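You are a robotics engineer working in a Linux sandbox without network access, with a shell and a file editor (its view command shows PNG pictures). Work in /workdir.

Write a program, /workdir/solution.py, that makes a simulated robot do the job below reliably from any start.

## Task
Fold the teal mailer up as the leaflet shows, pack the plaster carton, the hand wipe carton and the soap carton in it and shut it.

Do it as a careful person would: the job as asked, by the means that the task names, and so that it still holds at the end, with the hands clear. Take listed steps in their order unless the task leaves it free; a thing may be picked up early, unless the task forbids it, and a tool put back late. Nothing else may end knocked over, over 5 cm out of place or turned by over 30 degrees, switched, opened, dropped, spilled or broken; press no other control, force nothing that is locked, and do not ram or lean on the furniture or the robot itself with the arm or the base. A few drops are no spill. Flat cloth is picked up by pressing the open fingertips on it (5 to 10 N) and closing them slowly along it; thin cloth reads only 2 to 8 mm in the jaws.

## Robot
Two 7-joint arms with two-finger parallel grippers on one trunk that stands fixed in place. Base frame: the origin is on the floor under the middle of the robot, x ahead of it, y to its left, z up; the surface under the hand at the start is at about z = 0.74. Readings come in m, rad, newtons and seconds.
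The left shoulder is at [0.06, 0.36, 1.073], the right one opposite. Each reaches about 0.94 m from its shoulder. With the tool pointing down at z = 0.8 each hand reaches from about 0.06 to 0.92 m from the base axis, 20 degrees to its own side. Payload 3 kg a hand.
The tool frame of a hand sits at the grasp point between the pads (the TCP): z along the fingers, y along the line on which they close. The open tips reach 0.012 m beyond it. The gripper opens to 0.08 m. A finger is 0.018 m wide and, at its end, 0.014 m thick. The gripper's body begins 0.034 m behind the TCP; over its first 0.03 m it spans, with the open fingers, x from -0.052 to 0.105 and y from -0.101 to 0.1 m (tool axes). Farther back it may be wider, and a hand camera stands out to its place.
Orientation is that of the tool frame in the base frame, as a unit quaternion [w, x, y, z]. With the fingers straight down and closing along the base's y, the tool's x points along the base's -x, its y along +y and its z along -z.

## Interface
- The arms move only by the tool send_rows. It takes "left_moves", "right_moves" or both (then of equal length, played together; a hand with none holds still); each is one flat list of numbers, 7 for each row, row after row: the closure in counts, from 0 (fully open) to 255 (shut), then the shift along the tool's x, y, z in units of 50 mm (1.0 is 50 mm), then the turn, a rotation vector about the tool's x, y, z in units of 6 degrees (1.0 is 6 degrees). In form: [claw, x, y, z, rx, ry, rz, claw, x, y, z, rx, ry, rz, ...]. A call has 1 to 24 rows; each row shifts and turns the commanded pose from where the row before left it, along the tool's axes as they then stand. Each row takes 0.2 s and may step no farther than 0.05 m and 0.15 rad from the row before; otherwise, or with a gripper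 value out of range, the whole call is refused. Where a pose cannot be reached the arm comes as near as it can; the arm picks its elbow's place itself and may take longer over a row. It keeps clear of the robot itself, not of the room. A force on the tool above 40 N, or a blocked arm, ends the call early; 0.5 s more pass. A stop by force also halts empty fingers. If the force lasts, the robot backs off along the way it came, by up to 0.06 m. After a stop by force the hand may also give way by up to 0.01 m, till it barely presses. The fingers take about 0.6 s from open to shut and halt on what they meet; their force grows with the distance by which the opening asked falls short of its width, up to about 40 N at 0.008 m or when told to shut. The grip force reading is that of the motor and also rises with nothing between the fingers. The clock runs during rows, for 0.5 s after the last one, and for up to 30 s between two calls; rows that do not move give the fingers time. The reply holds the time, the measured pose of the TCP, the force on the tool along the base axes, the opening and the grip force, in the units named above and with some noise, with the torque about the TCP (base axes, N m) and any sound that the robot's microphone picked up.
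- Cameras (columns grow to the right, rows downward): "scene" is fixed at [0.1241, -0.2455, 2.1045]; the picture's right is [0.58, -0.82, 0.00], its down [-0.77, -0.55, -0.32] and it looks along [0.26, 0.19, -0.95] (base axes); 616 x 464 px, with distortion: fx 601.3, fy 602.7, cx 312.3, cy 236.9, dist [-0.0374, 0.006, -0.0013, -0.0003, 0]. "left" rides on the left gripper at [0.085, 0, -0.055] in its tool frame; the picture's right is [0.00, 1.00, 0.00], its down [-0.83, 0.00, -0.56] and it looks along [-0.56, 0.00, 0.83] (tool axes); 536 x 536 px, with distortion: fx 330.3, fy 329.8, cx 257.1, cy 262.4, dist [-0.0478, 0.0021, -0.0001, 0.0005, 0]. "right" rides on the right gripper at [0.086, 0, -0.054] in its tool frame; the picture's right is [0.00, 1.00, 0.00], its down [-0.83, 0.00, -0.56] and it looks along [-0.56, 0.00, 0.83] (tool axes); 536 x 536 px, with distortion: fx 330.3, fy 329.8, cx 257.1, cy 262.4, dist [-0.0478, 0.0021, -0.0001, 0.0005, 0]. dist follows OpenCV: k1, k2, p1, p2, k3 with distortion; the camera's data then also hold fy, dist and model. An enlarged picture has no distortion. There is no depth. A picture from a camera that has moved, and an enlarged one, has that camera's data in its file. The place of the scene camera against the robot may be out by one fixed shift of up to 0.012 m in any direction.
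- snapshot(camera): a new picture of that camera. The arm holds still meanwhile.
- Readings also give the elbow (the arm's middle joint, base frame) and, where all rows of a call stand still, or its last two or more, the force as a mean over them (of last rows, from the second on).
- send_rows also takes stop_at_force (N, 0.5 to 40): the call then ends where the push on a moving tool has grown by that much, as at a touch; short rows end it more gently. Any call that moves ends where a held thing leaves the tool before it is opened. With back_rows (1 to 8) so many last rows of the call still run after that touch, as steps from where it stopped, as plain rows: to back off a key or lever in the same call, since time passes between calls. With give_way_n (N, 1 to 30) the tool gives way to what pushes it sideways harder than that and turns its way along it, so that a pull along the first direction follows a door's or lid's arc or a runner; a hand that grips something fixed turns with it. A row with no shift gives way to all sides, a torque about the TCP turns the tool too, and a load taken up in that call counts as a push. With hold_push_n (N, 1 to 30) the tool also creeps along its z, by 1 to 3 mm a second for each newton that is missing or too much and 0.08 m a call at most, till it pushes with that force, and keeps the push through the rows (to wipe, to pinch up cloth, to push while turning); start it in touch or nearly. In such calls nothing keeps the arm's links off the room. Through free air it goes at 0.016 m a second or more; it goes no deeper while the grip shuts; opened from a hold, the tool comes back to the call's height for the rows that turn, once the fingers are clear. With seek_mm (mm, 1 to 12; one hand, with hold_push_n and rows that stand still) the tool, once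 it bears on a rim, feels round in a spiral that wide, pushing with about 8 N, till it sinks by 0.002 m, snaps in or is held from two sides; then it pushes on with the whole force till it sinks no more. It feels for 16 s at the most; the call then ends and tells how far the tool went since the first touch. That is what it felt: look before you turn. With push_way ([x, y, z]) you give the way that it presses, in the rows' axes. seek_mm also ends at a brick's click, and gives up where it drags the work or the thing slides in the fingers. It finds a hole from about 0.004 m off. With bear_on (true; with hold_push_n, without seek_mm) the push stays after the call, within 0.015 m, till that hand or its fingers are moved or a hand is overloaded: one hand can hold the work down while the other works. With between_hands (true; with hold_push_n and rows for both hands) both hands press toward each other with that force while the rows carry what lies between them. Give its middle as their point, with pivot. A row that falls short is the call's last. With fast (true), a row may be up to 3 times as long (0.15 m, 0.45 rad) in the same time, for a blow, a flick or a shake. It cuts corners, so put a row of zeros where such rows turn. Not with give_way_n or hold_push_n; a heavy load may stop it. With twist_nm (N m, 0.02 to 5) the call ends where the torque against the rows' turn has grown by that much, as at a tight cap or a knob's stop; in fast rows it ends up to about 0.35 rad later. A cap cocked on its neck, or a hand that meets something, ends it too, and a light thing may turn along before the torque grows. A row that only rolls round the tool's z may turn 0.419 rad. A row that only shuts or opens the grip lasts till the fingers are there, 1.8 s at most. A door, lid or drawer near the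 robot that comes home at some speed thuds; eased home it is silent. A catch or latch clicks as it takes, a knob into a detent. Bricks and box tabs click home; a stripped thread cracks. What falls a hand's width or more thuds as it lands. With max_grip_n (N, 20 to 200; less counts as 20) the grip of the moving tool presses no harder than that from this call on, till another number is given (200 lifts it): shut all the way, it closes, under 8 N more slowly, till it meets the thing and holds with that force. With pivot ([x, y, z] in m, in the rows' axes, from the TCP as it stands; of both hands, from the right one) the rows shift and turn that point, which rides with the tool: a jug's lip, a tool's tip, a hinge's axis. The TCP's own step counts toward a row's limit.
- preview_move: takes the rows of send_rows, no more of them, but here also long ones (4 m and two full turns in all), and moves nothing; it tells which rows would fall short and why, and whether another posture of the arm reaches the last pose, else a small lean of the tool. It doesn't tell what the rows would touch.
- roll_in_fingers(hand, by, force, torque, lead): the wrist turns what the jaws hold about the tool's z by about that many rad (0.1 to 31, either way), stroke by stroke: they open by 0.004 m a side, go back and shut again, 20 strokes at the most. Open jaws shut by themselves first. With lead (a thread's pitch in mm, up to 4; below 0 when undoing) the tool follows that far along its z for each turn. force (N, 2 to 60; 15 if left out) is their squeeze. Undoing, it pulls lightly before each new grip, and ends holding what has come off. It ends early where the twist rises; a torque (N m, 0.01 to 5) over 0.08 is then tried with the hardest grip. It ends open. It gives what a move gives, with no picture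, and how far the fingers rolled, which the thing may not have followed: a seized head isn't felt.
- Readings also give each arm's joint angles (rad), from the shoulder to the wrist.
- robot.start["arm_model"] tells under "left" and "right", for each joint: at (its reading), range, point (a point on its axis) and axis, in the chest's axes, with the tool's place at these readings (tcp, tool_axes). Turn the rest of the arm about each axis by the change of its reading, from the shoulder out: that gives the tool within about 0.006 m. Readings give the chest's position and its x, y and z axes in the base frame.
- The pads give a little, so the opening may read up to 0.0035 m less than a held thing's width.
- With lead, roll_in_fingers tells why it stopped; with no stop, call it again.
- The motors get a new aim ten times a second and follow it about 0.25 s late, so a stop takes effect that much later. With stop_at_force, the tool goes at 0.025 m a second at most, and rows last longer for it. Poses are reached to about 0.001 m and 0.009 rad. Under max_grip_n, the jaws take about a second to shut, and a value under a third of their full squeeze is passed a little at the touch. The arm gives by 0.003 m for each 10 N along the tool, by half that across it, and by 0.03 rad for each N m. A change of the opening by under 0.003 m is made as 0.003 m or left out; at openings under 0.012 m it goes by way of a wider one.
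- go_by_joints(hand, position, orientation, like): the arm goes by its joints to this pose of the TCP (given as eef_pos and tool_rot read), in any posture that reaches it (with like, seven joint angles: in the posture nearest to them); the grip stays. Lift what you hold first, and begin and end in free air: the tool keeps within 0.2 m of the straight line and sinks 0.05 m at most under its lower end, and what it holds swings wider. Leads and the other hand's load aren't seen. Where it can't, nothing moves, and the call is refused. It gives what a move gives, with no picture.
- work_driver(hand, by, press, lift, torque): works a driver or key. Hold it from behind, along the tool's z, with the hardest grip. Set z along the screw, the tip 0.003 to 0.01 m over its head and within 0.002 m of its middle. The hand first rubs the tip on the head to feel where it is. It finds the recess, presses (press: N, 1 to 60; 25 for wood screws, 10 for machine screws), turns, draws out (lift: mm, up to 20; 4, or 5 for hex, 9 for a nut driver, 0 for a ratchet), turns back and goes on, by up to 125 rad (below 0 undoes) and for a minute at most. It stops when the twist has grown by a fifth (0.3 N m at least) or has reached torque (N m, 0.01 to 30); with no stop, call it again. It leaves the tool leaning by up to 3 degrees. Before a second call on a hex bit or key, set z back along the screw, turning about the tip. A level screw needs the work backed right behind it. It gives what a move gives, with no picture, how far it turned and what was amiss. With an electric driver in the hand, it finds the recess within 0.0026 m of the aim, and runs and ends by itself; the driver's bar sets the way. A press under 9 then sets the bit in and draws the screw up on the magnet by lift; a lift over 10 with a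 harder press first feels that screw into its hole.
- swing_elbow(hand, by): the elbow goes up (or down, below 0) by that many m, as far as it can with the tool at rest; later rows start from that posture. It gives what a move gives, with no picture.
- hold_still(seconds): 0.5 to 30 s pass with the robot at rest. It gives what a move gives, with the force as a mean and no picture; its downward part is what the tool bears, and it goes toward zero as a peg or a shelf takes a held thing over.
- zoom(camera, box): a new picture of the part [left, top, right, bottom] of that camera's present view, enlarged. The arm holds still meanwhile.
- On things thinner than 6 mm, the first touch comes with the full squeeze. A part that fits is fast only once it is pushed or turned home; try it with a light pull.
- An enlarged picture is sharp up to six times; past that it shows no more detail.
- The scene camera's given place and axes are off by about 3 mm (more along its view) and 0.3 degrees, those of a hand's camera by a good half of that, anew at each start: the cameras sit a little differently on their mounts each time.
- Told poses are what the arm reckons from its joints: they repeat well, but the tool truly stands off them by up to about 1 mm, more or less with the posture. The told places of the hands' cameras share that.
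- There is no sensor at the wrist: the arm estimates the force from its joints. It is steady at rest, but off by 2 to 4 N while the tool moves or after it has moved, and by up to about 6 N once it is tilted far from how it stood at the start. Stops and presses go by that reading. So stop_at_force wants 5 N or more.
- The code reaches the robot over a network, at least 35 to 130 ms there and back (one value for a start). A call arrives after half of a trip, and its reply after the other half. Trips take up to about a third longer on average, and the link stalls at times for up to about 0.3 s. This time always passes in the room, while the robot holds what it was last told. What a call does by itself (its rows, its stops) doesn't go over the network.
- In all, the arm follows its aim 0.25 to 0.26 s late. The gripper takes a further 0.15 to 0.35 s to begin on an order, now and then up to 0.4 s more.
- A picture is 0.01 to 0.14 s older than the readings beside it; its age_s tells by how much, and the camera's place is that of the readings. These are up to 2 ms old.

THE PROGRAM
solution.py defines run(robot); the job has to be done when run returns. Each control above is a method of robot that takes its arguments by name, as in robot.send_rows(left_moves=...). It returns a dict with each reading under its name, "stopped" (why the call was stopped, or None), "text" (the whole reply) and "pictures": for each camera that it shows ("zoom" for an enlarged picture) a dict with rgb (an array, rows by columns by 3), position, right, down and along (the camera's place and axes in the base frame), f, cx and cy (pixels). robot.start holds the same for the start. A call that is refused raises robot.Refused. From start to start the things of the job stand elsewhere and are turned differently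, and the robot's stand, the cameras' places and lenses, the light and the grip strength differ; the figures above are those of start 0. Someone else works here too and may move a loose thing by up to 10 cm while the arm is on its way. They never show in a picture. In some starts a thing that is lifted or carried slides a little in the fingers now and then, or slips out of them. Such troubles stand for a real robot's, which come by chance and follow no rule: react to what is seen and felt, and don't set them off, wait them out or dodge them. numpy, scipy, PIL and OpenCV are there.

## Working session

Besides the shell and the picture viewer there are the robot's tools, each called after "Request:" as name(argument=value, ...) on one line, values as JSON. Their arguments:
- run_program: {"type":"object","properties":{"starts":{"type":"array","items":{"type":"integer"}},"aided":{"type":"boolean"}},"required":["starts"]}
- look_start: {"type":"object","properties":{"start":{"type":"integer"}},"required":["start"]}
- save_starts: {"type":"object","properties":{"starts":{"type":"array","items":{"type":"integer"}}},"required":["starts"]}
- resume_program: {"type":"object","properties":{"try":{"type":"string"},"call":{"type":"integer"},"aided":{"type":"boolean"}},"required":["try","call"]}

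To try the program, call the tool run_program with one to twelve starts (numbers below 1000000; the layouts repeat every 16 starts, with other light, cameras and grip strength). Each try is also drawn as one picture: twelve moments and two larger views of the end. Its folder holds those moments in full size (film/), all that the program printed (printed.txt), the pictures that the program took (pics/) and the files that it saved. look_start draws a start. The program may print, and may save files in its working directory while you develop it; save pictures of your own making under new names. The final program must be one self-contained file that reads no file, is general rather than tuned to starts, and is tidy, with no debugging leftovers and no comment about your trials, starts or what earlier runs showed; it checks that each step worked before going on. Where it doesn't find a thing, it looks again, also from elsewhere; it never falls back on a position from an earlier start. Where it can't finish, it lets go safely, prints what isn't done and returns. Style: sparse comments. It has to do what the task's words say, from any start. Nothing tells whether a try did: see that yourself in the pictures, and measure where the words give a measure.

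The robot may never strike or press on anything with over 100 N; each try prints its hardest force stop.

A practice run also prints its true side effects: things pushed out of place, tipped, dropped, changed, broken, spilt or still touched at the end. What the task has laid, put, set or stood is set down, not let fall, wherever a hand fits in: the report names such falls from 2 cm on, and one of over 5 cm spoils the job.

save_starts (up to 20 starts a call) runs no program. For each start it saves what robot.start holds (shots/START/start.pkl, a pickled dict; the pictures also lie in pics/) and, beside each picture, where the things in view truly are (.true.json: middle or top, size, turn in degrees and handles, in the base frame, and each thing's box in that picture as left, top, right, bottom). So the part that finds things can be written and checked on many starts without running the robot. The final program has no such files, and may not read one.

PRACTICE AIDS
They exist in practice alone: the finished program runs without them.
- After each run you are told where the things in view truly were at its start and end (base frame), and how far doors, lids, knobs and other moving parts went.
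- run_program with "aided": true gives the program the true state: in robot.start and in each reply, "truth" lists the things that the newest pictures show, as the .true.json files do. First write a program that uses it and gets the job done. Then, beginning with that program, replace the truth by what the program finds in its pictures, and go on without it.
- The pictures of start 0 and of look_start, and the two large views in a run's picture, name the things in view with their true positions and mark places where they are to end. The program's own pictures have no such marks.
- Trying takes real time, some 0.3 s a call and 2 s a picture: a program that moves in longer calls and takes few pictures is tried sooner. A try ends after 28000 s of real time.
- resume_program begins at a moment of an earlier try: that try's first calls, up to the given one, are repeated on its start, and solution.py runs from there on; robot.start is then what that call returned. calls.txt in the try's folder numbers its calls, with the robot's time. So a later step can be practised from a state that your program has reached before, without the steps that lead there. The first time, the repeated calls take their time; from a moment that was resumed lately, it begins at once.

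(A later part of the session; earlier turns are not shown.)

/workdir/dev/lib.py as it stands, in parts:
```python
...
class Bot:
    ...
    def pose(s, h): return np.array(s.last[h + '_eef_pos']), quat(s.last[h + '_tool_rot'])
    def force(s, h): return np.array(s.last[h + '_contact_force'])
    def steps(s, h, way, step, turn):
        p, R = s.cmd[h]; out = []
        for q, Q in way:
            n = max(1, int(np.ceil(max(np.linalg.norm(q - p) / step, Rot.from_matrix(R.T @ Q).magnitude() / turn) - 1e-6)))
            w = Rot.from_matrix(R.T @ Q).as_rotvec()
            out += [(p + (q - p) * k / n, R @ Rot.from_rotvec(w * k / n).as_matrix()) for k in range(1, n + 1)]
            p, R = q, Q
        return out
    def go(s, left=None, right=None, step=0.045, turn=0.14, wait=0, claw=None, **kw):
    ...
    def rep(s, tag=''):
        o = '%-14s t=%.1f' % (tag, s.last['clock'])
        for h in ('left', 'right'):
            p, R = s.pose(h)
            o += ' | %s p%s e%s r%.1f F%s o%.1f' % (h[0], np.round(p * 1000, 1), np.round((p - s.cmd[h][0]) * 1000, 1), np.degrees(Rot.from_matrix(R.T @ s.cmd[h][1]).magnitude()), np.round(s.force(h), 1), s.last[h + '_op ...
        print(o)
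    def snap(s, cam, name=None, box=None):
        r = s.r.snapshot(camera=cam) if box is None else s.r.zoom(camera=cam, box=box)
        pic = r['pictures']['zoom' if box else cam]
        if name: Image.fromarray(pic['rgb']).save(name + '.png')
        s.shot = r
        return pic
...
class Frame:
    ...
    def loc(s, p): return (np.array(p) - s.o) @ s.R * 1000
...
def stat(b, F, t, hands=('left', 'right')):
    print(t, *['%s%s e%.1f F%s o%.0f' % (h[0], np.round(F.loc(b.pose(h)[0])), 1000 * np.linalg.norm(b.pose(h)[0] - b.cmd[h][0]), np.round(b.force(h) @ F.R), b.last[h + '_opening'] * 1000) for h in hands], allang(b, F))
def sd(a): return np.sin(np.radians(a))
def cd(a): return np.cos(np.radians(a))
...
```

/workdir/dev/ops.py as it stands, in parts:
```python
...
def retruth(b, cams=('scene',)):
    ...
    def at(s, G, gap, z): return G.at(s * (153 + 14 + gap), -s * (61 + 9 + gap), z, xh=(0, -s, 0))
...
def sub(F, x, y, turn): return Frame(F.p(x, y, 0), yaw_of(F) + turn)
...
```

```bash
cd /workdir; cat dev/lib.py; cat dev/ops.py; cat dev/e15.py; cat dev/mk.sh
```

```text
import numpy as np
from scipy.spatial.transform import Rotation as Rot
from PIL import Image
np.set_printoptions(precision=4, suppress=True, linewidth=200)
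DOWN = np.diag([-1.0, 1.0, -1.0])
def rz(a): return Rot.from_euler('z', a, degrees=True).as_matrix()
def rx(a): return Rot.from_euler('x', a, degrees=True).as_matrix()
def ry(a): return Rot.from_euler('y', a, degrees=True).as_matrix()
def quat(q): return Rot.from_quat([q[1], q[2], q[3], q[0]]).as_matrix()
def toq(R):
    q = Rot.from_matrix(R).as_quat(); return [float(q[3]), float(q[0]), float(q[1]), float(q[2])]
class Bot:
    def __init__(s, robot):
        s.r = robot; s.last = robot.start; s.cmd = {}; s.claw = {}
        for h in ('left', 'right'):
            s.cmd[h] = s.pose(h); s.claw[h] = float(np.clip(255 * (1 - s.last[h + '_opening'] / 0.08), 0, 255))
            if s.claw[h] > 248: s.claw[h] = 255
            if s.claw[h] < 3: s.claw[h] = 0
    def pose(s, h): return np.array(s.last[h + '_eef_pos']), quat(s.last[h + '_tool_rot'])
    def force(s, h): return np.array(s.last[h + '_contact_force'])
    def steps(s, h, way, step, turn):
        p, R = s.cmd[h]; out = []
        for q, Q in way:
            n = max(1, int(np.ceil(max(np.linalg.norm(q - p) / step, Rot.from_matrix(R.T @ Q).magnitude() / turn) - 1e-6)))
            w = Rot.from_matrix(R.T @ Q).as_rotvec()
            out += [(p + (q - p) * k / n, R @ Rot.from_rotvec(w * k / n).as_matrix()) for k in range(1, n + 1)]
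            p, R = q, Q
        return out
    def go(s, left=None, right=None, step=0.045, turn=0.14, wait=0, claw=None, **kw):
        ways = {h: w for h, w in (('left', left), ('right', right)) if w is not None}
        ways = {h: s.steps(h, [w] if isinstance(w, tuple) else w, step, turn) for h, w in ways.items()}
        n = max(map(len, ways.values())) + wait
        for h in ways:
            ways[h] += [ways[h][-1]] * (n - len(ways[h]))
            if claw is not None: s.claw[h] = claw
        for i in range(0, n, 24):
            args = {}
            for h, w in ways.items():
                p, R = s.cmd[h]; rows = []
                for q, Q in w[i:i + 24]:
                    rows += [s.claw[h], *(R.T @ (q - p) / 0.05), *(Rot.from_matrix(R.T @ Q).as_rotvec() / np.radians(6))]
                    p, R = q, Q
                s.cmd[h] = (p, R); args[h + '_moves'] = [float(v) for v in rows]
            s.last = s.r.send_rows(**args, **kw)
            for ln in s.last['text'].split('\n'):
                if ln.strip() and not ln.startswith(('clock', 'left_', 'right_', 'chest', 'left joints', 'right joints', 'stopped', 'stops so far')): print('  NOTE', ln[:300])
            extra = [k for k in s.last if k.startswith(('left_', 'right_')) and k.split('_', 1)[1] not in ('eef_pos', 'tool_rot', 'contact_force', 'wrist_torque', 'opening', 'grasp_force', 'joint angles', 'elbow', 'mean force', 'still pressing with', 'mean torque')]
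            if extra: print('  EXTRA', {k: s.last[k] for k in extra})
            if s.last['stopped'] or 'hold_push_n' in kw:
                for h in ways: s.cmd[h] = s.pose(h)
            if s.last['stopped']:
                (None if getattr(s, 'quiet', 0) else print('STOPPED', s.last['stopped'][:90])); break
        return s.last
    def rep(s, tag=''):
        o = '%-14s t=%.1f' % (tag, s.last['clock'])
        for h in ('left', 'right'):
            p, R = s.pose(h)
            o += ' | %s p%s e%s r%.1f F%s o%.1f' % (h[0], np.round(p * 1000, 1), np.round((p - s.cmd[h][0]) * 1000, 1), np.degrees(Rot.from_matrix(R.T @ s.cmd[h][1]).magnitude()), np.round(s.force(h), 1), s.last[h + '_opening'] * 1000)
        print(o)
    def snap(s, cam, name=None, box=None):
        r = s.r.snapshot(camera=cam) if box is None else s.r.zoom(camera=cam, box=box)
        pic = r['pictures']['zoom' if box else cam]
        if name: Image.fromarray(pic['rgb']).save(name + '.png')
        s.shot = r
        return pic
    def truth(s, r=None): return {t['name'].replace('teal mailer ', ''): t for t in (r or s.last).get('truth', [])}
    def angles(s, r=None):
        T = s.truth(r)
        m = T.get('teal mailer')
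        print('    ', (m['centre'], m['yaw'], m['tilt']) if m else None, {n: t['now'] for n, t in T.items() if 'now' in t and abs(t['now']) > 0.5}, 'unseen', 17 - len([1 for t in T.values() if 'now' in t]) - 1)
def tool(zdir, xhint):
    z = np.array(zdir, float); z /= np.linalg.norm(z)
    x = np.array(xhint, float); x -= z * (x @ z); x /= np.linalg.norm(x)
    return np.column_stack([x, np.cross(z, x), z])
CAMP = np.array([0.086, 0, -0.054])
CAMR = np.array([[0, -0.827, -0.562], [1, 0, 0], [0, -0.562, 0.827]])
def campose(pos, along, down):
    a = np.array(along, float); a /= np.linalg.norm(a)
    d = np.array(down, float); d -= a * (d @ a); d /= np.linalg.norm(d)
    R = np.column_stack([np.cross(d, a), d, a]) @ CAMR.T
    R = Rot.from_matrix(R).as_matrix()
    return np.array(pos) - R @ CAMP, R
class Frame:
    def __init__(s, c, yaw): s.o = np.array([c[0], c[1], 0.74]); s.R = rz(yaw)
    def p(s, x, y, z): return s.o + s.R @ np.array([x, y, z]) / 1000
    def at(s, x, y, z, zdir=(0, 0, -1), xh=(0, -1, 0)): return s.p(x, y, z), s.R @ tool(zdir, xh)
    def loc(s, p): return (np.array(p) - s.o) @ s.R * 1000
def tframe(b, r=None):
    m = b.truth(r)['teal mailer']; return Frame(m['centre'], m['yaw'])
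def look(b, cams=('scene',)):
    T = {}
    for c in cams:
        b.snap(c); T.update(b.truth(b.shot))
    m = T.get('teal mailer')
    print('    ', (m['centre'], m['yaw'], m['tilt']) if m else None, {n: t['now'] for n, t in T.items() if 'now' in t and abs(t['now']) > 0.5})
    return T
def ang(b, *names):
    T = b.truth(); m = T.get('teal mailer')
    return ' '.join('%s=%s' % (n, T[n]['now'] if n in T else '?') for n in names) + (' M%s %s t%s' % (m['centre'], m['yaw'], m['tilt']) if m else '')
def r1(v): return np.round(v, 1)
SHORT = {'front wall': 'F', 'back wall': 'B', 'lid': 'Lid', 'tuck flap': 'T', 'left front ear': 'lfe', 'right front ear': 'rfe', 'left back ear': 'lbe', 'right back ear': 'rbe', 'left outer wall': 'lo', 'left wall top': 'lt', 'left inner wall': 'li', 'right outer wall': 'ro', 'right wall top': 'rt', 'right inner wall': 'ri', 'left lid wing': 'lw', 'right lid wing': 'rw'}
def allang(b, F=None):
    T = b.truth(); m = T.get('teal mailer'); o = ' '.join('%s=%.0f' % (s, T[n]['now']) for n, s in SHORT.items() if n in T and abs(T[n]['now']) >= 0.5)
    if m and F: o += ' M%s %.0f t%s' % (np.round(F.loc(m['centre'])), (m['yaw'] - np.degrees(np.arctan2(F.R[1, 0], F.R[0, 0])) + 180) % 360 - 180, m['tilt'])
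    return o
def stat(b, F, t, hands=('left', 'right')):
    print(t, *['%s%s e%.1f F%s o%.0f' % (h[0], np.round(F.loc(b.pose(h)[0])), 1000 * np.linalg.norm(b.pose(h)[0] - b.cmd[h][0]), np.round(b.force(h) @ F.R), b.last[h + '_opening'] * 1000) for h in hands], allang(b, F))
def sd(a): return np.sin(np.radians(a))
def cd(a): return np.cos(np.radians(a))
def hold(b, h, F, x, y, n=24, top=3, **o):
    R = F.at(0, 0, 0, **o)[1]; z = top + 12.3 * abs(R[2, 2]) + 9 * abs(R[2, 0]) + (14 + 40 * (1 - b.claw[h] / 255)) * abs(R[2, 1])
    b.go(**{h: F.at(x, y, z + 4, **o)})
    b.go(**{h: F.at(x, y, z - n / 3.4, **o)}, step=0.0008)
def yaw_of(F): return np.degrees(np.arctan2(F.R[1, 0], F.R[0, 0]))
PIV = {'left outer wall': (-100.7, 0), 'right outer wall': (100.7, 0), 'front wall': (0, -59), 'back wall': (0, 59)}
FLAT = {'left wall top': ((-158.7, 0), 'left outer wall'), 'right wall top': ((158.7, 0), 'right outer wall'), 'left inner wall': ((-165.6, 0), 'left outer wall'), 'right inner wall': ((165.6, 0), 'right outer wall'), 'lid': ((0, 117), 'back wall'), 'tuck flap': ((0, 231.6), 'back wall')}
def retruth(b, cams=('scene',)):
    T = {}
    for c in cams: b.snap(c); T.update(b.truth(b.shot))
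    A = [(0, 0)]; B = [T['teal mailer']['centre'][:2]]
    for n, v in PIV.items():
        if n in T: A.append(v); B.append(T[n]['pivot'][:2])
    for n, (v, par) in FLAT.items():
        if n in T and T[n]['pivot'][2] < 0.7435: A.append(v); B.append(T[n]['pivot'][:2])
    A = np.array(A) / 1000; B = np.array(B); a = A - A.mean(0); c = B - B.mean(0)
    yaw = np.degrees(np.arctan2((a[:, 0] * c[:, 1] - a[:, 1] * c[:, 0]).sum(), (a * c).sum())) if len(A) > 2 else T['teal mailer']['yaw']
    return Frame(B.mean(0) - rz(yaw)[:2, :2] @ A.mean(0), yaw)
def op_cage(b, F, goal, gyaw):
    def at(s, G, gap, z): return G.at(s * (153 + 14 + gap), -s * (61 + 9 + gap), z, xh=(0, -s, 0))
    b.go(left=at(-1, F, 7, 80), right=at(1, F, 7, 80), claw=255)
    b.go(left=at(-1, F, 7, 20), right=at(1, F, 7, 20))
    b.go(left=[at(-1, F, 7, 13), at(-1, F, 1.5, 13)], right=[at(1, F, 7, 13), at(1, F, 1.5, 13)], step=0.002)
    c = F.o[:2]; y0 = yaw_of(F); n = 20
    Gs = [Frame(c + (np.array(goal) - c) * k / n, y0 + (gyaw - y0) * k / n) for k in range(1, n + 1)]
    b.go(left=[at(-1, G, 1.5, 13) for G in Gs], right=[at(1, G, 1.5, 13) for G in Gs]); G = Gs[-1]; stat(b, G, 'moved')
    b.go(left=[at(-1, G, 6, 14), at(-1, G, 6, 120)], right=[at(1, G, 6, 14), at(1, G, 6, 120)])
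def sub(F, x, y, turn): return Frame(F.p(x, y, 0), yaw_of(F) + turn)
def lift(b, h, G, L, F, pen=4.8, tops=(36, 62)):
    """G: origin on the hinge, -y outward."""
    b.go(**{h: [G.at(0, -L - 17, 60), G.at(0, -L - 16, 16)]})
    b.go(**{h: G.at(0, -L - 13, 12.9)}, step=0.002)
    b.go(**{h: G.at(0, -L - 5.5, 12.9)}, step=0.0008); stat(b, F, 'touch')
    G = sub(G, 0, G.loc(b.pose(h)[0])[1] + 9 + L, 0)
    def arc(a): return G.at(0, -9 - (L - pen) * cd(a), 12.9 + (L - pen) * sd(a))
    for top in tops:
        b.go(**{h: arc(0)}, step=0.0008); stat(b, F, 'load')
        b.go(**{h: [arc(a) for a in np.linspace(0, top, 13)[1:]]}); stat(b, F, top)
        if top != tops[-1]:
            b.go(**{h: [G.at(0, -L - 14, 12.9 + L * sd(top)), G.at(0, -L - 14, 16)]}, step=0.02)
            b.go(**{h: G.at(0, -L - 10.5, 12.9)}, step=0.002); stat(b, F, 'off')
    return G
def pu(G, a, r=45, l=None):
    l = np.clip(a - 70, 0, 30) if l is None else l
    z = np.array([0, sd(l), -cd(l)]); f = np.array([0, cd(l), sd(l)])
    c = np.array([0, -r * cd(a) - 1.5 * sd(a), 1.5 + r * sd(a) - 1.5 * cd(a)])
    return G.at(*(c - 12 * z - 9 * f), zdir=z)
def ease(b, h, dz=0.006):
    p, R = b.cmd[h]; b.go(**{h: (p + [0, 0, dz], R)}, step=0.002)
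def op_front(b, F):
    H = dict(zdir=(0, -0.36, -1), xh=(0, 1, 0))
    b.go(right=F.at(28, -150, 120), claw=255); b.go(left=F.at(18, 8, 120, **H), claw=255)
    hold(b, 'left', F, 18, 8, n=32, **H); b.snap('scene')
    G = lift(b, 'right', sub(F, 28, -59, 0), 58, F)
    ease(b, 'left', 0.003)
    b.go(right=[pu(G, t) for t in range(70, 136, 5)], wait=2); stat(b, F, 135)
    b.r.hold_still(seconds=6)
    b.go(right=[pu(G, t) for t in range(130, 69, -10)] + [G.at(0, -60, 48)], step=0.02); stat(b, F, 'off')
    b.go(left=F.at(18, 8, 130, **H), right=G.at(0, -60, 130))
def op_tuck(b, F):
    H = dict(zdir=(0, 0.36, -1), xh=(0, -1, 0))
    b.go(left=F.at(0, 305, 130, xh=(0, 1, 0))); b.go(right=F.at(0, 165, 130, **H))
    hold(b, 'right', F, 0, 165, n=32, **H); b.snap('scene')
    G = lift(b, 'left', sub(F, 0, 231.6, 180), 52, F)
    ease(b, 'right', 0.003)
    b.go(left=[pu(G, t, 40) for t in range(70, 126, 5)]); stat(b, F, 125)
    b.go(left=[pu(G, t, 40) for t in range(120, 69, -10)] + [G.at(0, -60, 48)], step=0.02); stat(b, F, 'off')
    b.go(right=F.at(0, 165, 130, **H), left=G.at(0, -60, 130))
def run(robot):
    b = Bot(robot); F = retruth(b)
    op_front(b, F); F = retruth(b)
    op_tuck(b, F)
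#!/bin/bash
cd /workdir/dev; cat lib.py "$@" > ../solution.py
```

```bash
cd /workdir; cat dev/geo.py; cat dev/e5.py; cat dev/rect.py
```

```text
"""Offline clearance model (mailer frame, mm)."""
import numpy as np
from lib import rx, ry, rz, tool, sd, cd
from PIL import Image, ImageDraw
def hand_boxes(o):
    B = {}
    for s in (1, -1):
        B['tip%+d' % s] = ((-9, 9), sorted((s * o / 2, s * (o / 2 + 14))), (-12, 12.3))
        B['fing%+d' % s] = ((-10.5, 10.5), sorted((s * o / 2, s * (o / 2 + 24.5))), (-37, -20))
        B['mid%+d' % s] = ((-10, 10), sorted((s * o / 2, s * (o / 2 + 18))), (-20, -12))
    B['palm'] = ((-21, 21), (-102, 102), (-50, -36))
    B['body'] = ((-31, 31), (-102, 102), (-110, -50))
    B['box'] = ((-52, -31), (-16, 16), (-87, -48))
    B['cam'] = ((31, 105), (-22, 22), (-90, -52))
    B['wrist'] = ((-44, 44), (-44, 44), (-230, -110))
    return B
def mk(lims, R, p):
    L = np.array(lims, float); return (np.array(p) + R @ L.mean(1), R, (L[:, 1] - L[:, 0]) / 2)
def hand(pose, o=0):
    p, R = pose; return {n: mk(l, R, p) for n, l in hand_boxes(o).items()}
def card(**a):
    g = lambda k: a.get(k, 0); P = {}; Z = (-1.5, 1.5); I = np.eye(3); o = np.array([0, 0, 1.5])
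    P['floor'] = mk(((-100, 100), (-58.5, 58.5), Z), I, o)
    for nm, s in (('F', -1), ('B', 1)):
        R = rx(s * g(nm)); p = o + [0, s * 59, 0]
        P[nm] = mk(((-97, 97), sorted((0, s * 58.5)), Z), R, p)
        for e, t in (('l', -1), ('r', 1)):
            n = e + nm.lower() + 'e'; Q = R @ ry(-t * g(n)); q = p + R @ [t * 97.3, 0, 0]
            P[n] = mk((sorted((0, t * 33)), sorted((s * 3.5, s * 56)), Z), Q, q); P[n + '2'] = mk((sorted((t * 33, t * 55)), sorted((s * 3.5, s * 46)), Z), Q, q)
        if s == 1:
            p = p + R @ [0, 58, 0]; R = R @ rx(g('Lid')); P['Lid'] = mk(((-89.5, 89.5), (0, 114.6), Z), R, p)
            P['T'] = mk(((-86, 86), (0, 52), Z), R @ rx(g('T')), p + R @ [0, 114.6, 0])
            for e, t in (('lw', -1), ('rw', 1)):
                Q = R @ ry(-t * g(e)); q = p + R @ [t * 89.5, 0, 0]
                P[e] = mk((sorted((0, t * 25)), (15, 104), Z), Q, q); P[e + '2'] = mk((sorted((t * 25, t * 50)), (38, 95), Z), Q, q)
    for e, t in (('l', -1), ('r', 1)):
        p = o + [t * 100.7, 0, 0]; R = I
        for n, L, w in (('o', 58, 61), ('t', 6.9, 59), ('i', 57.5, 56)):
            R = R @ ry(-t * g(e + n)); P[e + n] = mk((sorted((0, t * L)), (-w, w), Z), R, p); p = p + R @ [t * L, 0, 0]
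    return P
def sep(a, b):
    (c1, R1, h1), (c2, R2, h2) = a, b
    A = np.vstack([R1.T, R2.T, np.cross(R1.T[:, None], R2.T[None]).reshape(9, 3)]); n = np.linalg.norm(A, axis=1); A = A[n > 1e-6] / n[n > 1e-6, None]
    return np.max(abs(A @ (c2 - c1)) - abs(A @ R1) @ h1 - abs(A @ R2) @ h2)
def near(A, B, lim=8):
    r = sorted((sep(a, b), m, n) for m, a in A.items() for n, b in B.items())
    return ' '.join('%s/%s %.0f' % (m, n, d) for d, m, n in [x for x in r if x[0] < lim][:6] or r[:1])
TABLE = {'table': mk(((-900, 900), (-900, 900), (-50, 0)), np.eye(3), (0, 0, 0))}
def T(x, y, z, zdir=(0, 0, -1), xh=(0, -1, 0)): return np.array([x, y, z], float), tool(zdir, xh)
def draw(groups, out, scale=1.1):
    im = Image.new('RGB', (1500, 520), 'white'); d = ImageDraw.Draw(im)
    for k, (i, j, cy) in enumerate(((0, 2, 450), (1, 2, 450), (0, 1, 300))):
        for G, col in zip(groups, ('teal', 'red', 'blue', 'orange')):
            for c, R, h in G.values():
                V = np.array([[x, y, z] for x in (-1, 1) for y in (-1, 1) for z in (-1, 1)]); W = c + (V * h) @ R.T
                for a in range(8):
                    for b in range(a):
                        if abs(V[a] - V[b]).sum() == 2: d.line([(250 + 500 * k + scale * W[n][i], cy - scale * W[n][j]) for n in (a, b)], fill=col)
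    im.save(out)
def run(robot):
    b = Bot(robot); F = tframe(b); X = 30
    hold = dict(zdir=(0, -0.36, -1), xh=(0, 1, 0))
    push = dict(zdir=(0, 0, -1), xh=(0, -1, 0))
    b.go(left=F.at(X, 10, 120, **hold), right=F.at(X, -140, 120, **push), claw=255)
    look(b, ['right'])
    b.go(left=F.at(X, 10, 22, **hold), right=F.at(X, -140, 25, **push))
    b.go(left=F.at(X, 10, 17, **hold), step=0.001, wait=1)
    b.go(left=b.cmd['left'], wait=10, hold_push_n=24, bear_on=True)
    def st(t): print(t, r1(F.loc(b.pose('right')[0])), r1(b.force('right') @ F.R), r1(b.force('left') @ F.R), ang(b, 'front wall'))
    def arc(a, r=50): return F.at(X, -59 - 9 - r * np.cos(np.radians(a)), 12.8 + (r + 6) * np.sin(np.radians(a)))
    b.go(right=F.at(X, -135, 14))
    b.go(right=[F.at(X, -129, 12.8), arc(0)], step=0.001); st(0)
    for e in (6, 12, 18, 27, 36, 45):
        b.go(right=[arc(a) for a in (e - 4, e - 2, e)]); st(e)
    b.go(right=F.at(X, -135, 50), step=0.01); st('off')
    b.go(right=[F.at(X, -135, 14), F.at(X, -125, 14)], step=0.01); st('off')
    a0 = b.truth()['front wall']['now']
    if a0 < 4: return
    def pu(a, r=45):
        t = np.radians(a); l = np.radians(np.clip(a - 60, 0, 30))
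        z = np.array([0, np.sin(l), -np.cos(l)]); f = np.array([0, np.cos(l), np.sin(l)])
        c = np.array([X, -59 - r * np.cos(t) - 1.5 * np.sin(t), 1.5 + r * np.sin(t) - 1.5 * np.cos(t)])
        return F.at(*(c - 12 * z - 9 * f), zdir=z, xh=(0, -1, 0))
    def arc2(a, r=55): return F.at(X, -59 - 9 - r * np.cos(np.radians(a)), 14 + r * (np.sin(np.radians(a)) - np.sin(np.radians(a0))))
    b.go(right=[arc2(a) for a in np.linspace(a0, 60, 8)], step=0.01); st(60)
    for a in (90, 110, 130):
        b.go(right=[pu(t) for t in range(70, a + 1, 10)], step=0.01, wait=2); st(a)
        b.go(right=[pu(t) for t in range(a, 69, -10)] + [F.at(X, -125, 40)], step=0.01, wait=2); st('off')
        robot.hold_still(seconds=5); b.go(right=b.cmd['right']); st('later')
import json, numpy as np, cv2
from PIL import Image, ImageDraw
def load(path):
    c = json.load(open(path + '.json')); c['rgb'] = np.array(Image.open(path + '.png').convert('RGB')); return c
def project(c, P):
    d = np.asarray(P) - np.array(c['position'])
    z = d @ np.array(c['along']); x = d @ np.array(c['right']) / z; y = d @ np.array(c['down']) / z
    if 'dist' in c and c['dist'] is not None:
        k1, k2, p1, p2, k3 = c['dist']; r2 = x * x + y * y; f = 1 + k1 * r2 + k2 * r2 ** 2 + k3 * r2 ** 3
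        x, y = x * f + 2 * p1 * x * y + p2 * (r2 + 2 * x * x), y * f + p1 * (r2 + 2 * y * y) + 2 * p2 * x * y
    return np.stack([c['cx'] + c['f'] * x, c['cy'] + c.get('fy', c['f']) * y], -1)
def rect(c, o, u, v, ur, vr, s, grid=10):
    a = np.arange(ur[0], ur[1], 1 / s); b = np.arange(vr[1], vr[0], -1 / s)
    P = np.array(o) + (a[None, :, None] * np.array(u) + b[:, None, None] * np.array(v)) / 1000
    uv = project(c, P).astype(np.float32)
    im = Image.fromarray(cv2.remap(c['rgb'], uv[..., 0], uv[..., 1], cv2.INTER_CUBIC))
    if grid:
        d = ImageDraw.Draw(im, 'RGBA')
        for t in range(int(np.ceil(ur[0] / grid)) * grid, int(ur[1]), grid):
            d.line([((t - ur[0]) * s, 0), ((t - ur[0]) * s, im.height)], fill=(255, 0, 0, 70))
            if t % (2 * grid) == 0: d.text(((t - ur[0]) * s + 1, 0), str(t), fill=(255, 0, 0))
        for t in range(int(np.ceil(vr[0] / grid)) * grid, int(vr[1]), grid):
            d.line([(0, (vr[1] - t) * s), (im.width, (vr[1] - t) * s)], fill=(255, 0, 0, 70))
            if t % (2 * grid) == 0: d.text((0, (vr[1] - t) * s), str(t), fill=(255, 0, 0))
    return im
```

View /workdir/start0/pics/000_scene.png

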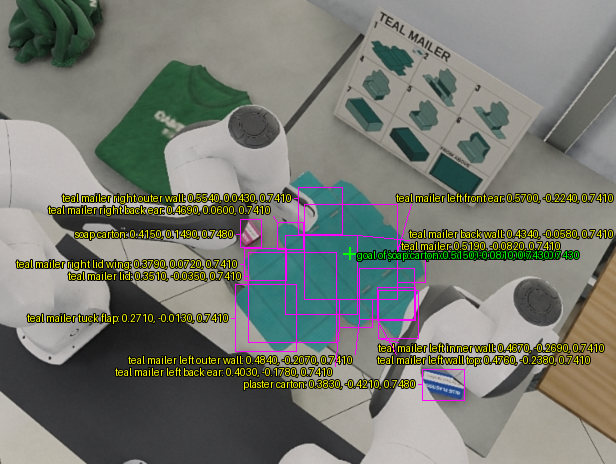

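```bash
cd /workdir; ls tmp pics | head -100; cat runs/032_start13/printed.txt | head -50; cat runs/032_start13/calls.txt | tail -30
```

```text
pics:

tmp:
a.png
b.png
touch l[19.  8. 17.] e9.1 F[-5. -0. 22.] o0 r[  28. -125.   13.] e2.9 F[-1. -7. -0.] o0 lbe=0 M[1. 1. 1.] -0 t0
load l[19.  9. 17.] e9.1 F[-4.  1. 21.] o0 r[  28. -124.   13.] e3.9 F[ 1. -9.  0.] o0 lbe=0 M[2. 1. 1.] -0 t0
STOPPED stopped in row 8 (left hand): the force on the tool passed its limit at 40 N (the readings
36 l[19. 10. 18.] e9.8 F[-0. -1.  3.] o0 r[  28. -121.   29.] e0.0 F[-1.  0. -2.] o0 lbe=0 M[2. 3. 1.] -0 t0
off l[20. 10. 17.] e9.6 F[-0. -0.  5.] o0 r[  27. -127.   13.] e0.7 F[ 0. -0. -1.] o0 lbe=0 M[2. 3. 1.] -0 t0
load l[20. 11. 17.] e10.0 F[-0.  1.  4.] o0 r[  28. -121.   13.] e0.4 F[ 0. -3. -2.] o0 lbe=0 M[2. 5. 1.] -0 t0
62 l[20. 11. 17.] e9.8 F[-0.  0.  4.] o0 r[ 28. -92.  59.] e0.8 F[-0. -1. -2.] o0 F=1 lbe=0 M[3. 5. 1.] -0 t0
135 l[19. 10. 20.] e9.2 F[-0.  0.  2.] o0 r[ 28. -41.  39.] e0.9 F[ 1. -2. -1.] o0 F=1 lbe=0 M[3. 5. 1.] -0 t0
off l[20. 10. 20.] e9.2 F[0. 0. 1.] o0 r[  28. -118.   47.] e1.0 F[-1. -0. -1.] o0 F=1 lbe=0 M[3. 5. 1.] -0 t0
touch l[  2. 292.  25.] e12.4 F[0. 0. 0.] o0 r[  1. 165.  17.] e9.1 F[-2. -5. 15.] o0 lbe=0 M[0. 0. 2.] -0 t0
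load l[  2. 290.  25.] e12.1 F[0. 0. 1.] o0 r[  1. 165.  17.] e9.1 F[-2. -5. 15.] o0 lbe=0 M[0. 0. 2.] -0 t0
36 l[  2. 281.  52.] e11.7 F[-1.  0.  1.] o0 r[  1. 165.  17.] e9.0 F[-2. -5. 14.] o0 lbe=0 M[0. 0. 2.] -0 t0
off l[  2. 296.  25.] e12.0 F[-0.  0.  2.] o0 r[  1. 165.  17.] e9.0 F[-2. -4. 14.] o0 lbe=0 M[0. 0. 2.] -0 t0
load l[  2. 290.  24.] e11.6 F[-1.  0.  1.] o0 r[  1. 165.  17.] e9.0 F[-2. -4. 14.] o0 lbe=0 M[0. 0. 2.] -0 t0
62 l[  1. 264.  66.] e11.4 F[-1.  0.  1.] o0 r[  1. 165.  17.] e9.1 F[-2. -4. 14.] o0 lbe=0 M[0. 0. 1.] -0 t0
125 l[  2. 225.  52.] e10.8 F[1. 2. 2.] o0 r[  1. 165.  17.] e6.2 F[-2. -2.  9.] o0 lbe=0 M[0. 0. 2.] -0 t0
off l[  2. 293.  60.] e12.3 F[-0. -1.  2.] o0 r[  1. 165.  17.] e6.2 F[-1. -4. 10.] o0 lbe=0 M[0. 0. 2.] -0 t0
17 26.6 s send_rows
18 28.9 s send_rows
19 30.1 s send_rows
20 31.3 s send_rows
21 33.4 s send_rows
22 36.4 s send_rows
23 37.4 s send_rows
24 41.4 s send_rows
25 47.9 s hold_still
26 51.0 s send_rows
27 52.1 s send_rows
28 52.2 s snapshot
29 54.9 s send_rows
30 57.6 s send_rows
31 58.8 s send_rows
32 62.7 s send_rows
33 62.8 s snapshot
34 64.7 s send_rows
35 65.8 s send_rows
36 68.4 s send_rows
37 69.3 s send_rows
38 72.3 s send_rows
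39 73.5 s send_rows
40 74.6 s send_rows
41 76.8 s send_rows
42 79.7 s send_rows
43 80.7 s send_rows
44 83.7 s send_rows
45 86.4 s send_rows
46 88.3 s send_rows
```

```bash
cd /workdir
python3 - <<'EOF'
import re
s=open('dev/lib.py').read()
s=s.replace("""            if s.last['stopped'] or 'hold_push_n' in kw:
                for h in ways: s.cmd[h] = s.pose(h)
""","""            if s.last['stopped'] or 'hold_push_n' in kw:
                for h in ('left', 'right'):
                    if h in ways or '(%s hand)' % h in (s.last['stopped'] or ''): s.cmd[h] = s.pose(h)
""")
open('dev/lib.py','w').write(s)
EOF
cat > dev/ops2.py <<'EOF'
def press(b, h, F, x, y, n=24, top=3, **o):
    R = F.at(0, 0, 0, **o)[1]; z = top + 12.3 * abs(R[2, 2]) + 9 * abs(R[2, 0]) + (14 + 40 * (1 - b.claw[h] / 255)) * abs(R[2, 1])
    b.go(**{h: F.at(x, y, z + 4, **o)}); f0 = b.force(h)[2]; z -= n / 3.2
    b.go(**{h: F.at(x, y, z, **o)}, step=0.0009)
    for _ in range(2):
        miss = n - (b.force(h)[2] - f0)
        if miss < 2.5: break
        z -= miss / 2.6; b.go(**{h: F.at(x, y, z, **o)}, step=0.0015)
def hardlift(b, h, G, L, F, pen=9, top=45):
    b.go(**{h: [G.at(0, -L - 17, 60), G.at(0, -L - 14, 15.5)]})
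    b.go(**{h: G.at(0, -L - 13, 11.5)}, step=0.0009); stat(b, F, 'table'); z0 = G.loc(b.pose(h)[0])[2]
    def arc(a, p=pen): return G.at(0, -9 - (L - p) * cd(a), z0 + (L - p) * sd(a))
    b.go(**{h: arc(0)}, step=0.0009); stat(b, F, 'load')
    for t in (top / 3, 2 * top / 3, top):
        b.go(**{h: [arc(a) for a in np.linspace(t - top / 3, t, 5)[1:]]}); stat(b, F, t)
    b.go(**{h: [arc(a, p) for a, p in zip(np.linspace(top, 0.5 * top - 5, 8), [pen] * 4 + [6, 3, 0, -4])]}); stat(b, F, 'off')
    return z0
EOF
cat > dev/e17.py <<'EOF'
def run(robot):
    b = Bot(robot); F = retruth(b)
    H = dict(zdir=(0, -0.36, -1), xh=(0, 1, 0))
    b.go(right=F.at(28, -150, 120), claw=255); b.go(left=F.at(22, 5, 120, **H), claw=255)
    press(b, 'left', F, 22, 5, n=24, **H); b.snap('scene')
    G = sub(F, 28, -59, 0)
    hardlift(b, 'right', G, 58, F)
EOF
dev/mk.sh ops.py ops2.py e17.py
```

```text
(no output)
```

Request:
resume_program(try="025_start13", call=7, aided=true)

```text
start 13: the program ran to its end; ended at 33 s after 14 calls; force stops 1, the hardest at 40 N; side effects: refill box is still touched; picture: runs/033_start13/film.png
truly, at the start (base frame, m): teal mailer middle [0.502, -0.188, 0.741], turned -4.0 degrees; plaster carton middle [0.44, -0.409, 0.748], turned 51.0 degrees; teal mailer inside top [0.502, -0.184, 0.743], turned -4.0 degrees; hand wipe carton middle [0.551, -0.38, 0.748], turned -34.0 degrees; soap carton middle [0.475, 0.255, 0.748], turned -96.0 degrees; teal mailer front wall middle [0.496, -0.276, 0.741], turned to 0.0 degrees (shut 90.0, open 0.0); teal mailer tuck flap middle [0.519, 0.068, 0.741], turned to -0.0 degrees (shut 90.0, open 0.0); teal mailer left front ear middle [0.373, -0.267, 0.741], turned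 to -0.0 degrees (shut 90.0, open 0.0); teal mailer lid middle [0.513, -0.014, 0.741], turned to -0.0 degrees (shut 90.0, open 0.0); teal mailer left lid wing middle [0.403, -0.006, 0.741], turned to 0.0 degrees (shut 90.0, open 0.0); teal mailer right front ear middle [0.619, -0.283, 0.741], turned to -0.0 degrees (shut 90.0, open 0.0); teal mailer back wall middle [0.508, -0.1, 0.741], turned to -0.0 degrees (shut 90.0, open 0.0); teal mailer right lid wing middle [0.624, -0.02, 0.741], turned to 0.0 degrees (shut 90.0, open 0.0); teal mailer left back ear middle [0.384, -0.094, 0.741], turned to 0.0 degrees (shut 90.0, open 0.0); teal mailer left outer wall middle [0.372, -0.18, 0.741], turned to -0.0 degrees (shut 90.0, open 0.0); teal mailer left wall top middle [0.34, -0.178, 0.741], turned to -0.0 degrees (shut 90.0, open 0.0)
truly, at the end (base frame, m): teal mailer middle [0.501, -0.06, 0.741], turned -38.0 degrees; plaster carton middle [0.44, -0.409, 0.748], turned 51.0 degrees; teal mailer inside top [0.503, -0.057, 0.743], turned -38.0 degrees; hand wipe carton middle [0.551, -0.38, 0.748], turned -34.0 degrees; teal mailer front wall middle [0.447, -0.129, 0.742], turned to 0.1 degrees (shut 90.0, open 0.0); teal mailer back wall middle [0.554, 0.01, 0.741], turned to -0.0 degrees (shut 90.0, open 0.0); teal mailer right outer wall middle [0.603, -0.139, 0.741], turned to -0.0 degrees (shut 90.0, open 0.0); teal mailer right front ear middle [0.545, -0.204, 0.742], turned to 0.1 degrees (shut 90.0, open 0.0); teal mailer right back ear middle [0.651, -0.067, 0.742], turned to 0.0 degrees (shut 90.0, open 0.0); teal mailer right wall top middle [0.629, -0.159, 0.742], turned to 0.1 degrees (shut 90.0, open 0.0); teal mailer left outer wall middle [0.398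, 0.02, 0.741], turned to 0.0 degrees (shut 90.0, open 0.0); teal mailer left front ear middle [0.35, -0.053, 0.742], turned to 0.1 degrees (shut 90.0, open 0.0); teal mailer left back ear middle [0.456, 0.084, 0.742], turned to 0.5 degrees (shut 90.0, open 0.0); teal mailer right inner wall middle [0.654, -0.178, 0.742], turned to 0.0 degrees (shut 90.0, open 0.0); teal mailer lid middle [0.607, 0.078, 0.741], turned to 0.0 degrees (shut 90.0, open 0.0); teal mailer left wall top middle [0.372, 0.039, 0.742], turned to 0.0 degrees (shut 90.0, open 0.0)
truly, parts that move: teal mailer front wall turns from 90 (shut) to 0 (open) degrees: 0 at the start, 0 to 0.1 on the way, 0.1 at the end; teal mailer tuck flap turns from 90 (shut) to 0 (open) degrees: -0 at the start, -0 to -0 on the way, -0 at the end; teal mailer left front ear turns from 90 (shut) to 0 (open) degrees: -0 at the start, -0 to 0.1 on the way, 0.1 at the end; teal mailer lid turns from 90 (shut) to 0 (open) degrees: -0 at the start, -0 to -0 on the way, 0 at the end; teal mailer left lid wing turns from 90 (shut) to 0 (open) degrees: 0 at the start, 0 to 0.1 on the way, 0.1 at the end; teal mailer right front ear turns from 90 (shut) to 0 (open) degrees: -0 at the start, -0 to 0.1 on the way, 0.1 at the end; teal mailer back wall turns from 90 (shut) to 0 (open) degrees: -0 at the start, -0 to -0 on the way, -0 at the end; teal mailer right lid wing turns from 90 (shut) to 0 (open) degrees: 0 at the start, 0 to 0 on the way, 0 at the end
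STOPPED stopped in row 5 (right hand): the force on the tool passed its limit at 40 N (the reading
table l[22.  4. 18.] e9.8 F[0. 0. 2.] o0 r[  29. -130.   12.] e0.0 F[-1. -0.  2.] o0 lbe=0 M[ 0. -0.  1.] -0 t0
load l[22.  4. 18.] e9.9 F[1. 1. 2.] o0 r[  28. -117.   12.] e0.4 F[-1. -1. -2.] o0 lbe=0 M[0. 9. 1.] -0 t0
15.0 l[22.  4. 18.] e9.9 F[1. 0. 3.] o0 r[  28. -116.   25.] e0.6 F[-0.  0. -2.] o0 lbe=0 M[0. 9. 1.] -0 t0
30.0 l[22.  4. 18.] e9.8 F[0. 0. 3.] o0 r[  28. -110.   36.] e0.6 F[-1. -1. -2.] o0 lbe=0 M[0. 9. 1.] -0 t0
45 l[22.  4. 18.] e9.8 F[1. 0. 3.] o0 r[  27. -103.   46.] e0.8 F[-0. -1. -2.] o0 lbe=0 M[0. 9. 1.] -0 t0
off l[22.  4. 18.] e9.8 F[0. 1. 3.] o0 r[  28. -127.   31.] e0.4 F[ 0.  0. -2.] o0 lbe=0 M[1. 9. 1.] -0 t0
```

```bash
cd /workdir; grep -h -i "stopped in" runs/*/printed.txt | cut -c1-400 | sort | uniq -c | sort -rn | head -30; ls runs/033_start13; cat runs/033_start13/calls.txt | tail -16
```

```text
      4 STOPPED stopped in row 1 (left hand): the force on the tool passed its limit at 40 N (the readings are from after the stop); the commanded pose is now the measured one
      3 STOPPED stopped in row 4 (right hand): the force on the tool passed its limit at 40 N (the readings are from after the stop); the commanded pose is now the measured one
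      2 STOPPED stopped in row 4 (left hand): the force on the tool passed its limit at 40 N (the readings are from after the stop); the commanded pose is now the measured one
      2 STOPPED stopped in row 3 (left hand): the force on the tool passed its limit at 40 N (the readings are from after the stop); the commanded pose is now the measured one
      2 STOPPED stopped in row 2 (right hand): the force on the tool passed its limit at 40 N (the reading
      2 STOPPED stopped in row 2 (left hand): the force on the tool passed its limit at 40 N (the readings
      1 STOPPED stopped in row 8 (left hand): the force on the tool passed its limit at 40 N (the readings
      1 STOPPED stopped in row 6 (right hand): the force on the tool passed its limit at 40 N (the readings are from after the stop); the commanded pose is now the measured one
      1 STOPPED stopped in row 5 (right hand): the force on the tool passed its limit at 40 N (the readings are from after the stop); the commanded pose is now the measured one
      1 STOPPED stopped in row 5 (right hand): the force on the tool passed its limit at 40 N (the reading
      1 STOPPED stopped in row 3 (right hand): the force on the tool passed its limit at 40 N (the reading
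      1 STOPPED stopped in row 23 (right hand): the force on the tool passed its limit at 44 N (the readin
      1 STOPPED stopped in row 20 (right hand): the held thing left the tool; the commanded pose is now the measured one
      1 STOPPED stopped in row 2 (left hand): the force on the tool passed its limit at 40 N (the readings are from after the stop); the commanded pose is now the measured one
      1 STOPPED stopped in row 1 (left hand): the force on the tool changed by as much as was asked; the commanded pose now lies on the row's line, as far along as the tool got
      1 STOPPED stopped in row 1 (left hand): the arm was blocked (forearm on the other arm); the commanded pose is now the measured one
calls.txt
film
film.png
pics
printed.txt
solution.py
6 12.2 s send_rows
7 12.3 s snapshot
8 12.3 s snapshot
9 13.9 s send_rows
10 15.4 s send_rows
11 16.6 s send_rows
12 19.7 s send_rows
13 20.7 s send_rows
14 20.8 s snapshot
15 21.9 s send_rows
16 23.5 s send_rows
17 27.1 s send_rows
18 28.4 s send_rows
19 29.8 s send_rows
20 31.1 s send_rows
21 33.3 s send_rows
```

```bash
cd /workdir; cat > dev/e18.py <<'EOF'
def run(robot):
    b = Bot(robot); F = retruth(b); b.quiet = 1
    def series(tag, x, y, zc, speeds):
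        out = []
        for v in speeds:
            b.go(right=F.at(x, y, zc + 3))
            r = b.go(right=F.at(x, y, zc - 1.5), step=v * 0.0002)
            out.append('%g:%s(%.0f)' % (v, r['stopped'].split('limit at ')[1][:4] + r['stopped'][14:24] if r['stopped'] else 'ok', b.force('right')[2]))
        print(tag, out)
        b.go(right=F.at(x, y, zc + 10))
    b.go(right=F.at(28, -150, 120), claw=255)
    series('table shut', 28, -150, 12.3, (2.5, 4.5, 4.5, 8, 12, 23))
    b.go(right=F.at(28, -150, 25), claw=235, wait=4)
    series('table open', 28, -150, 12.3, (4.5, 4.5, 8, 12, 23))
    b.go(right=F.at(28, -90, 25))
    series('card open', 28, -90, 15.3, (4.5, 8, 12, 23))
    H = dict(zdir=(0, -0.36, -1), xh=(0, 1, 0))
    b.go(right=F.at(28, -150, 25), claw=255)
    b.go(left=F.at(22, 5, 120, **H), claw=255)
    for v in (2.5, 4.5, 4.5):
        press(b, 'left', F, 22, 5, n=24, **H); print(b.force('left'))
        series('table shut, held', 28, -150, 12.3, (v,))
EOF
dev/mk.sh ops.py ops2.py e18.py
```

```text
(no output)
```

Request:
resume_program(try="025_start13", call=7, aided=true)

```text
start 13: the program ran to its end; ended at 79 s after 57 calls; force stops 2, the hardest at 40 N; side effects: refill box is still touched; picture: runs/034_start13/film.png
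truly, at the start (base frame, m): teal mailer middle [0.502, -0.188, 0.741], turned -4.0 degrees; plaster carton middle [0.44, -0.409, 0.748], turned 51.0 degrees; teal mailer inside top [0.502, -0.184, 0.743], turned -4.0 degrees; hand wipe carton middle [0.551, -0.38, 0.748], turned -34.0 degrees; soap carton middle [0.475, 0.255, 0.748], turned -96.0 degrees; teal mailer front wall middle [0.496, -0.276, 0.741], turned to 0.0 degrees (shut 90.0, open 0.0); teal mailer tuck flap middle [0.519, 0.068, 0.741], turned to -0.0 degrees (shut 90.0, open 0.0); teal mailer left front ear middle [0.373, -0.267, 0.741], turned to -0.0 degrees (shut 90.0, open 0.0); teal mailer lid middle [0.513, -0.014, 0.741], turned to -0.0 degrees (shut 90.0, open 0.0); teal mailer left lid wing middle [0.403, -0.006, 0.741], turned to 0.0 degrees (shut 90.0, open 0.0); teal mailer right front ear middle [0.619, -0.283, 0.741], turned to -0.0 degrees (shut 90.0, open 0.0); teal mailer back wall middle [0.508, -0.1, 0.741], turned to -0.0 degrees (shut 90.0, open 0.0); teal mailer right lid wing middle [0.624, -0.02, 0.741], turned to 0.0 degrees (shut 90.0, open 0.0); teal mailer left back ear middle [0.384, -0.094, 0.741], turned to 0.0 degrees (shut 90.0, open 0.0); teal mailer left outer wall middle [0.372, -0.18, 0.741], turned to -0.0 degrees (shut 90.0, open 0.0); teal mailer left wall top middle [0.34, -0.178, 0.741], turned to -0.0 degrees (shut 90.0, open 0.0)
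truly, at the end (base frame, m): teal mailer middle [0.496, -0.068, 0.741], turned -38.0 degrees; plaster carton middle [0.44, -0.409, 0.748], turned 51.0 degrees; teal mailer inside top [0.499, -0.065, 0.743], turned -38.0 degrees; hand wipe carton middle [0.551, -0.38, 0.748], turned -34.0 degrees; teal mailer front wall middle [0.442, -0.137, 0.742], turned to 0.0 degrees (shut 90.0, open 0.0); teal mailer back wall middle [0.55, 0.002, 0.741], turned to 0.0 degrees (shut 90.0, open 0.0); teal mailer right outer wall middle [0.599, -0.148, 0.741], turned to 0.0 degrees (shut 90.0, open 0.0); teal mailer right front ear middle [0.54, -0.212, 0.742], turned to 0.1 degrees (shut 90.0, open 0.0); teal mailer right wall top middle [0.624, -0.168, 0.742], turned to 0.1 degrees (shut 90.0, open 0.0); teal mailer left outer wall middle [0.394, 0.012, 0.741], turned to 0.0 degrees (shut 90.0, open 0.0); teal mailer left front ear middle [0.346, -0.06, 0.742], turned to 0.1 degrees (shut 90.0, open 0.0); teal mailer left back ear middle [0.452, 0.077, 0.742], turned to 0.5 degrees (shut 90.0, open 0.0); teal mailer lid middle [0.603, 0.07, 0.742], turned to 0.0 degrees (shut 90.0, open 0.0); teal mailer right inner wall middle [0.649, -0.187, 0.742], turned to 0.0 degrees (shut 90.0, open 0.0); teal mailer left wall top middle [0.368, 0.032, 0.742], turned to 0.0 degrees (shut 90.0, open 0.0); teal mailer right lid wing middle [0.692, 0.003, 0.742], turned to 0.0 degrees (shut 90.0, open 0.0)
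truly, parts that move: teal mailer front wall turns from 90 (shut) to 0 (open) degrees: 0 at the start, 0 to 0 on the way, 0 at the end; teal mailer tuck flap turns from 90 (shut) to 0 (open) degrees: -0 at the start, -0 to -0 on the way, -0 at the end; teal mailer left front ear turns from 90 (shut) to 0 (open) degrees: -0 at the start, -0 to 0.1 on the way, 0.1 at the end; teal mailer lid turns from 90 (shut) to 0 (open) degrees: -0 at the start, -0 to -0 on the way, 0 at the end; teal mailer left lid wing turns from 90 (shut) to 0 (open) degrees: 0 at the start, 0 to 0.1 on the way, 0.1 at the end; teal mailer right front ear turns from 90 (shut) to 0 (open) degrees: -0 at the start, -0 to 0.1 on the way, 0.1 at the end; teal mailer back wall turns from 90 (shut) to 0 (open) degrees: -0 at the start, -0 to -0 on the way, 0 at the end; teal mailer right lid wing turns from 90 (shut) to 0 (open) degrees: 0 at the start, 0 to 0 on the way, 0 at the end
table shut ['2.5:ok(5)', '4.5:40 N 5 (right (-2)', '4.5:ok(4)', '8:ok(2)', '12:ok(2)', '23:ok(4)']
table open ['4.5:ok(3)', '4.5:ok(5)', '8:ok(4)', '12:ok(4)', '23:40 N 1 (right (-2)']
card open ['4.5:ok(4)', '8:ok(3)', '12:ok(2)', '23:ok(3)']
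[-5.9  3.6 24.2]
table shut, held ['2.5:ok(1)']
[-5.3  2.6 23.2]
table shut, held ['4.5:ok(2)']
[-5.9  3.2 24.9]
table shut, held ['4.5:ok(1)']
```

```bash
cd /workdir
python3 - <<'EOF'
s=open('dev/lib.py').read()
a=s.index("    def go(s,"); e=s.index("    def rep(s")
new='''    def send(s, ways, **kw):
        args = {}
        for h, w in ways.items():
            p, R = s.cmd[h]; rows = []
            for q, Q in w:
                rows += [s.claw[h], *(R.T @ (q - p) / 0.05), *(Rot.from_matrix(R.T @ Q).as_rotvec() / np.radians(6))]
                p, R = q, Q
            s.cmd[h] = (p, R); args[h + '_moves'] = [float(v) for v in rows]
        s.last = s.r.send_rows(**args, **kw)
        for ln in s.last['text'].split('\\n'):
            if ln.strip() and not ln.startswith(('clock', 'left_', 'right_', 'chest', 'left joints', 'right joints', 'stopped', 'stops so far')): print('  NOTE', ln[:300])
        why = s.last['stopped']
        if why:
            if not getattr(s, 'quiet', 0): print('STOPPED t=%.0f' % s.last['clock'], why[11:80])
            for h in ('left', 'right'):
                if h in ways or 'limit' in why: s.cmd[h] = s.pose(h)
        return why
    def go(s, left=None, right=None, step=0.045, turn=0.14, wait=0, claw=None, tries=3, **kw):
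        ways = {h: w for h, w in (('left', left), ('right', right)) if w is not None}
        ways = {h: s.steps(h, [w] if isinstance(w, tuple) else w, step, turn) for h, w in ways.items()}
        n = max(map(len, ways.values())) + wait
        for h in ways:
            ways[h] += [ways[h][-1]] * (n - len(ways[h]))
            if claw is not None: s.claw[h] = claw
        i = 0
        while i < n:
            idle = {h: s.cmd[h] for h in s.cmd if h not in ways}
            why = s.send({h: w[i:i + 24] for h, w in ways.items()}, **kw)
            if not why: i += 24; continue
            tries -= 1
            if 'limit' not in why or tries < 0: break
            k = max(0, i + int(why.split('row ')[1].split()[0]) - 3)
            for h, c in idle.items():
                if np.linalg.norm(c[0] - s.cmd[h][0]) > 0.002: s.go(**{h: c}, step=0.0015, tries=2)
                else: s.cmd[h] = c if np.linalg.norm(c[0] - s.cmd[h][0]) < 0 else s.cmd[h]
            s.go(**{h: w[k] for h, w in ways.items()}, step=0.003, tries=0)
            i = k
        return s.last
'''
open('dev/lib.py','w').write(s[:a]+new+s[e:])
EOF
cat > dev/ops2.py <<'EOF'
def press(b, h, F, x, y, n=24, top=3, **o):
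    R = F.at(0, 0, 0, **o)[1]; z = top + 12.3 * abs(R[2, 2]) + 9 * abs(R[2, 0]) + (14 + 40 * (1 - b.claw[h] / 255)) * abs(R[2, 1])
    b.go(**{h: F.at(x, y, z + 4, **o)}); f0 = b.force(h)[2]; z -= n / 2.8
    b.go(**{h: F.at(x, y, z, **o)}, step=0.002)
    for _ in range(2):
        miss = n - (b.force(h)[2] - f0)
        if miss < 2.5: break
        z -= miss / 2.6; b.go(**{h: F.at(x, y, z, **o)}, step=0.002)
def tabletouch(b, h, G, y):
    b.go(**{h: [G.at(0, y - 3, 60), G.at(0, y, 16)]})
    b.go(**{h: G.at(0, y, 10.8)}, step=0.0015); return G.loc(b.pose(h)[0])[2]
def hardlift(b, h, G, L, F, z0, pen=9, top=45):
    def arc(a, p=pen): return G.at(0, -9 - (L - p) * cd(a), z0 + (L - p) * sd(a))
    b.go(**{h: arc(0)}, step=0.0015); stat(b, F, 'load')
    for t in (top / 3, 2 * top / 3, top):
        b.go(**{h: [arc(a) for a in np.linspace(t - top / 3, t, 5)[1:]]}); stat(b, F, t)
    b.go(**{h: [arc(a, p) for a, p in zip(np.linspace(top, 0.5 * top - 5, 8), [pen] * 4 + [6, 3, 0, -4])]}); stat(b, F, 'off')
EOF
cat > dev/e17.py <<'EOF'
def run(robot):
    b = Bot(robot); F = retruth(b)
    H = dict(zdir=(0, -0.36, -1), xh=(0, 1, 0))
    b.go(right=F.at(28, -150, 120), claw=255); b.go(left=F.at(22, 5, 120, **H), claw=255)
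    G = sub(F, 28, -59, 0); z0 = tabletouch(b, 'right', G, -58 - 13); print(z0)
    press(b, 'left', F, 22, 5, n=24, **H); b.snap('scene')
    hardlift(b, 'right', G, 58, F, z0)
EOF
dev/mk.sh ops.py ops2.py e17.py
```

```text
(no output)
```

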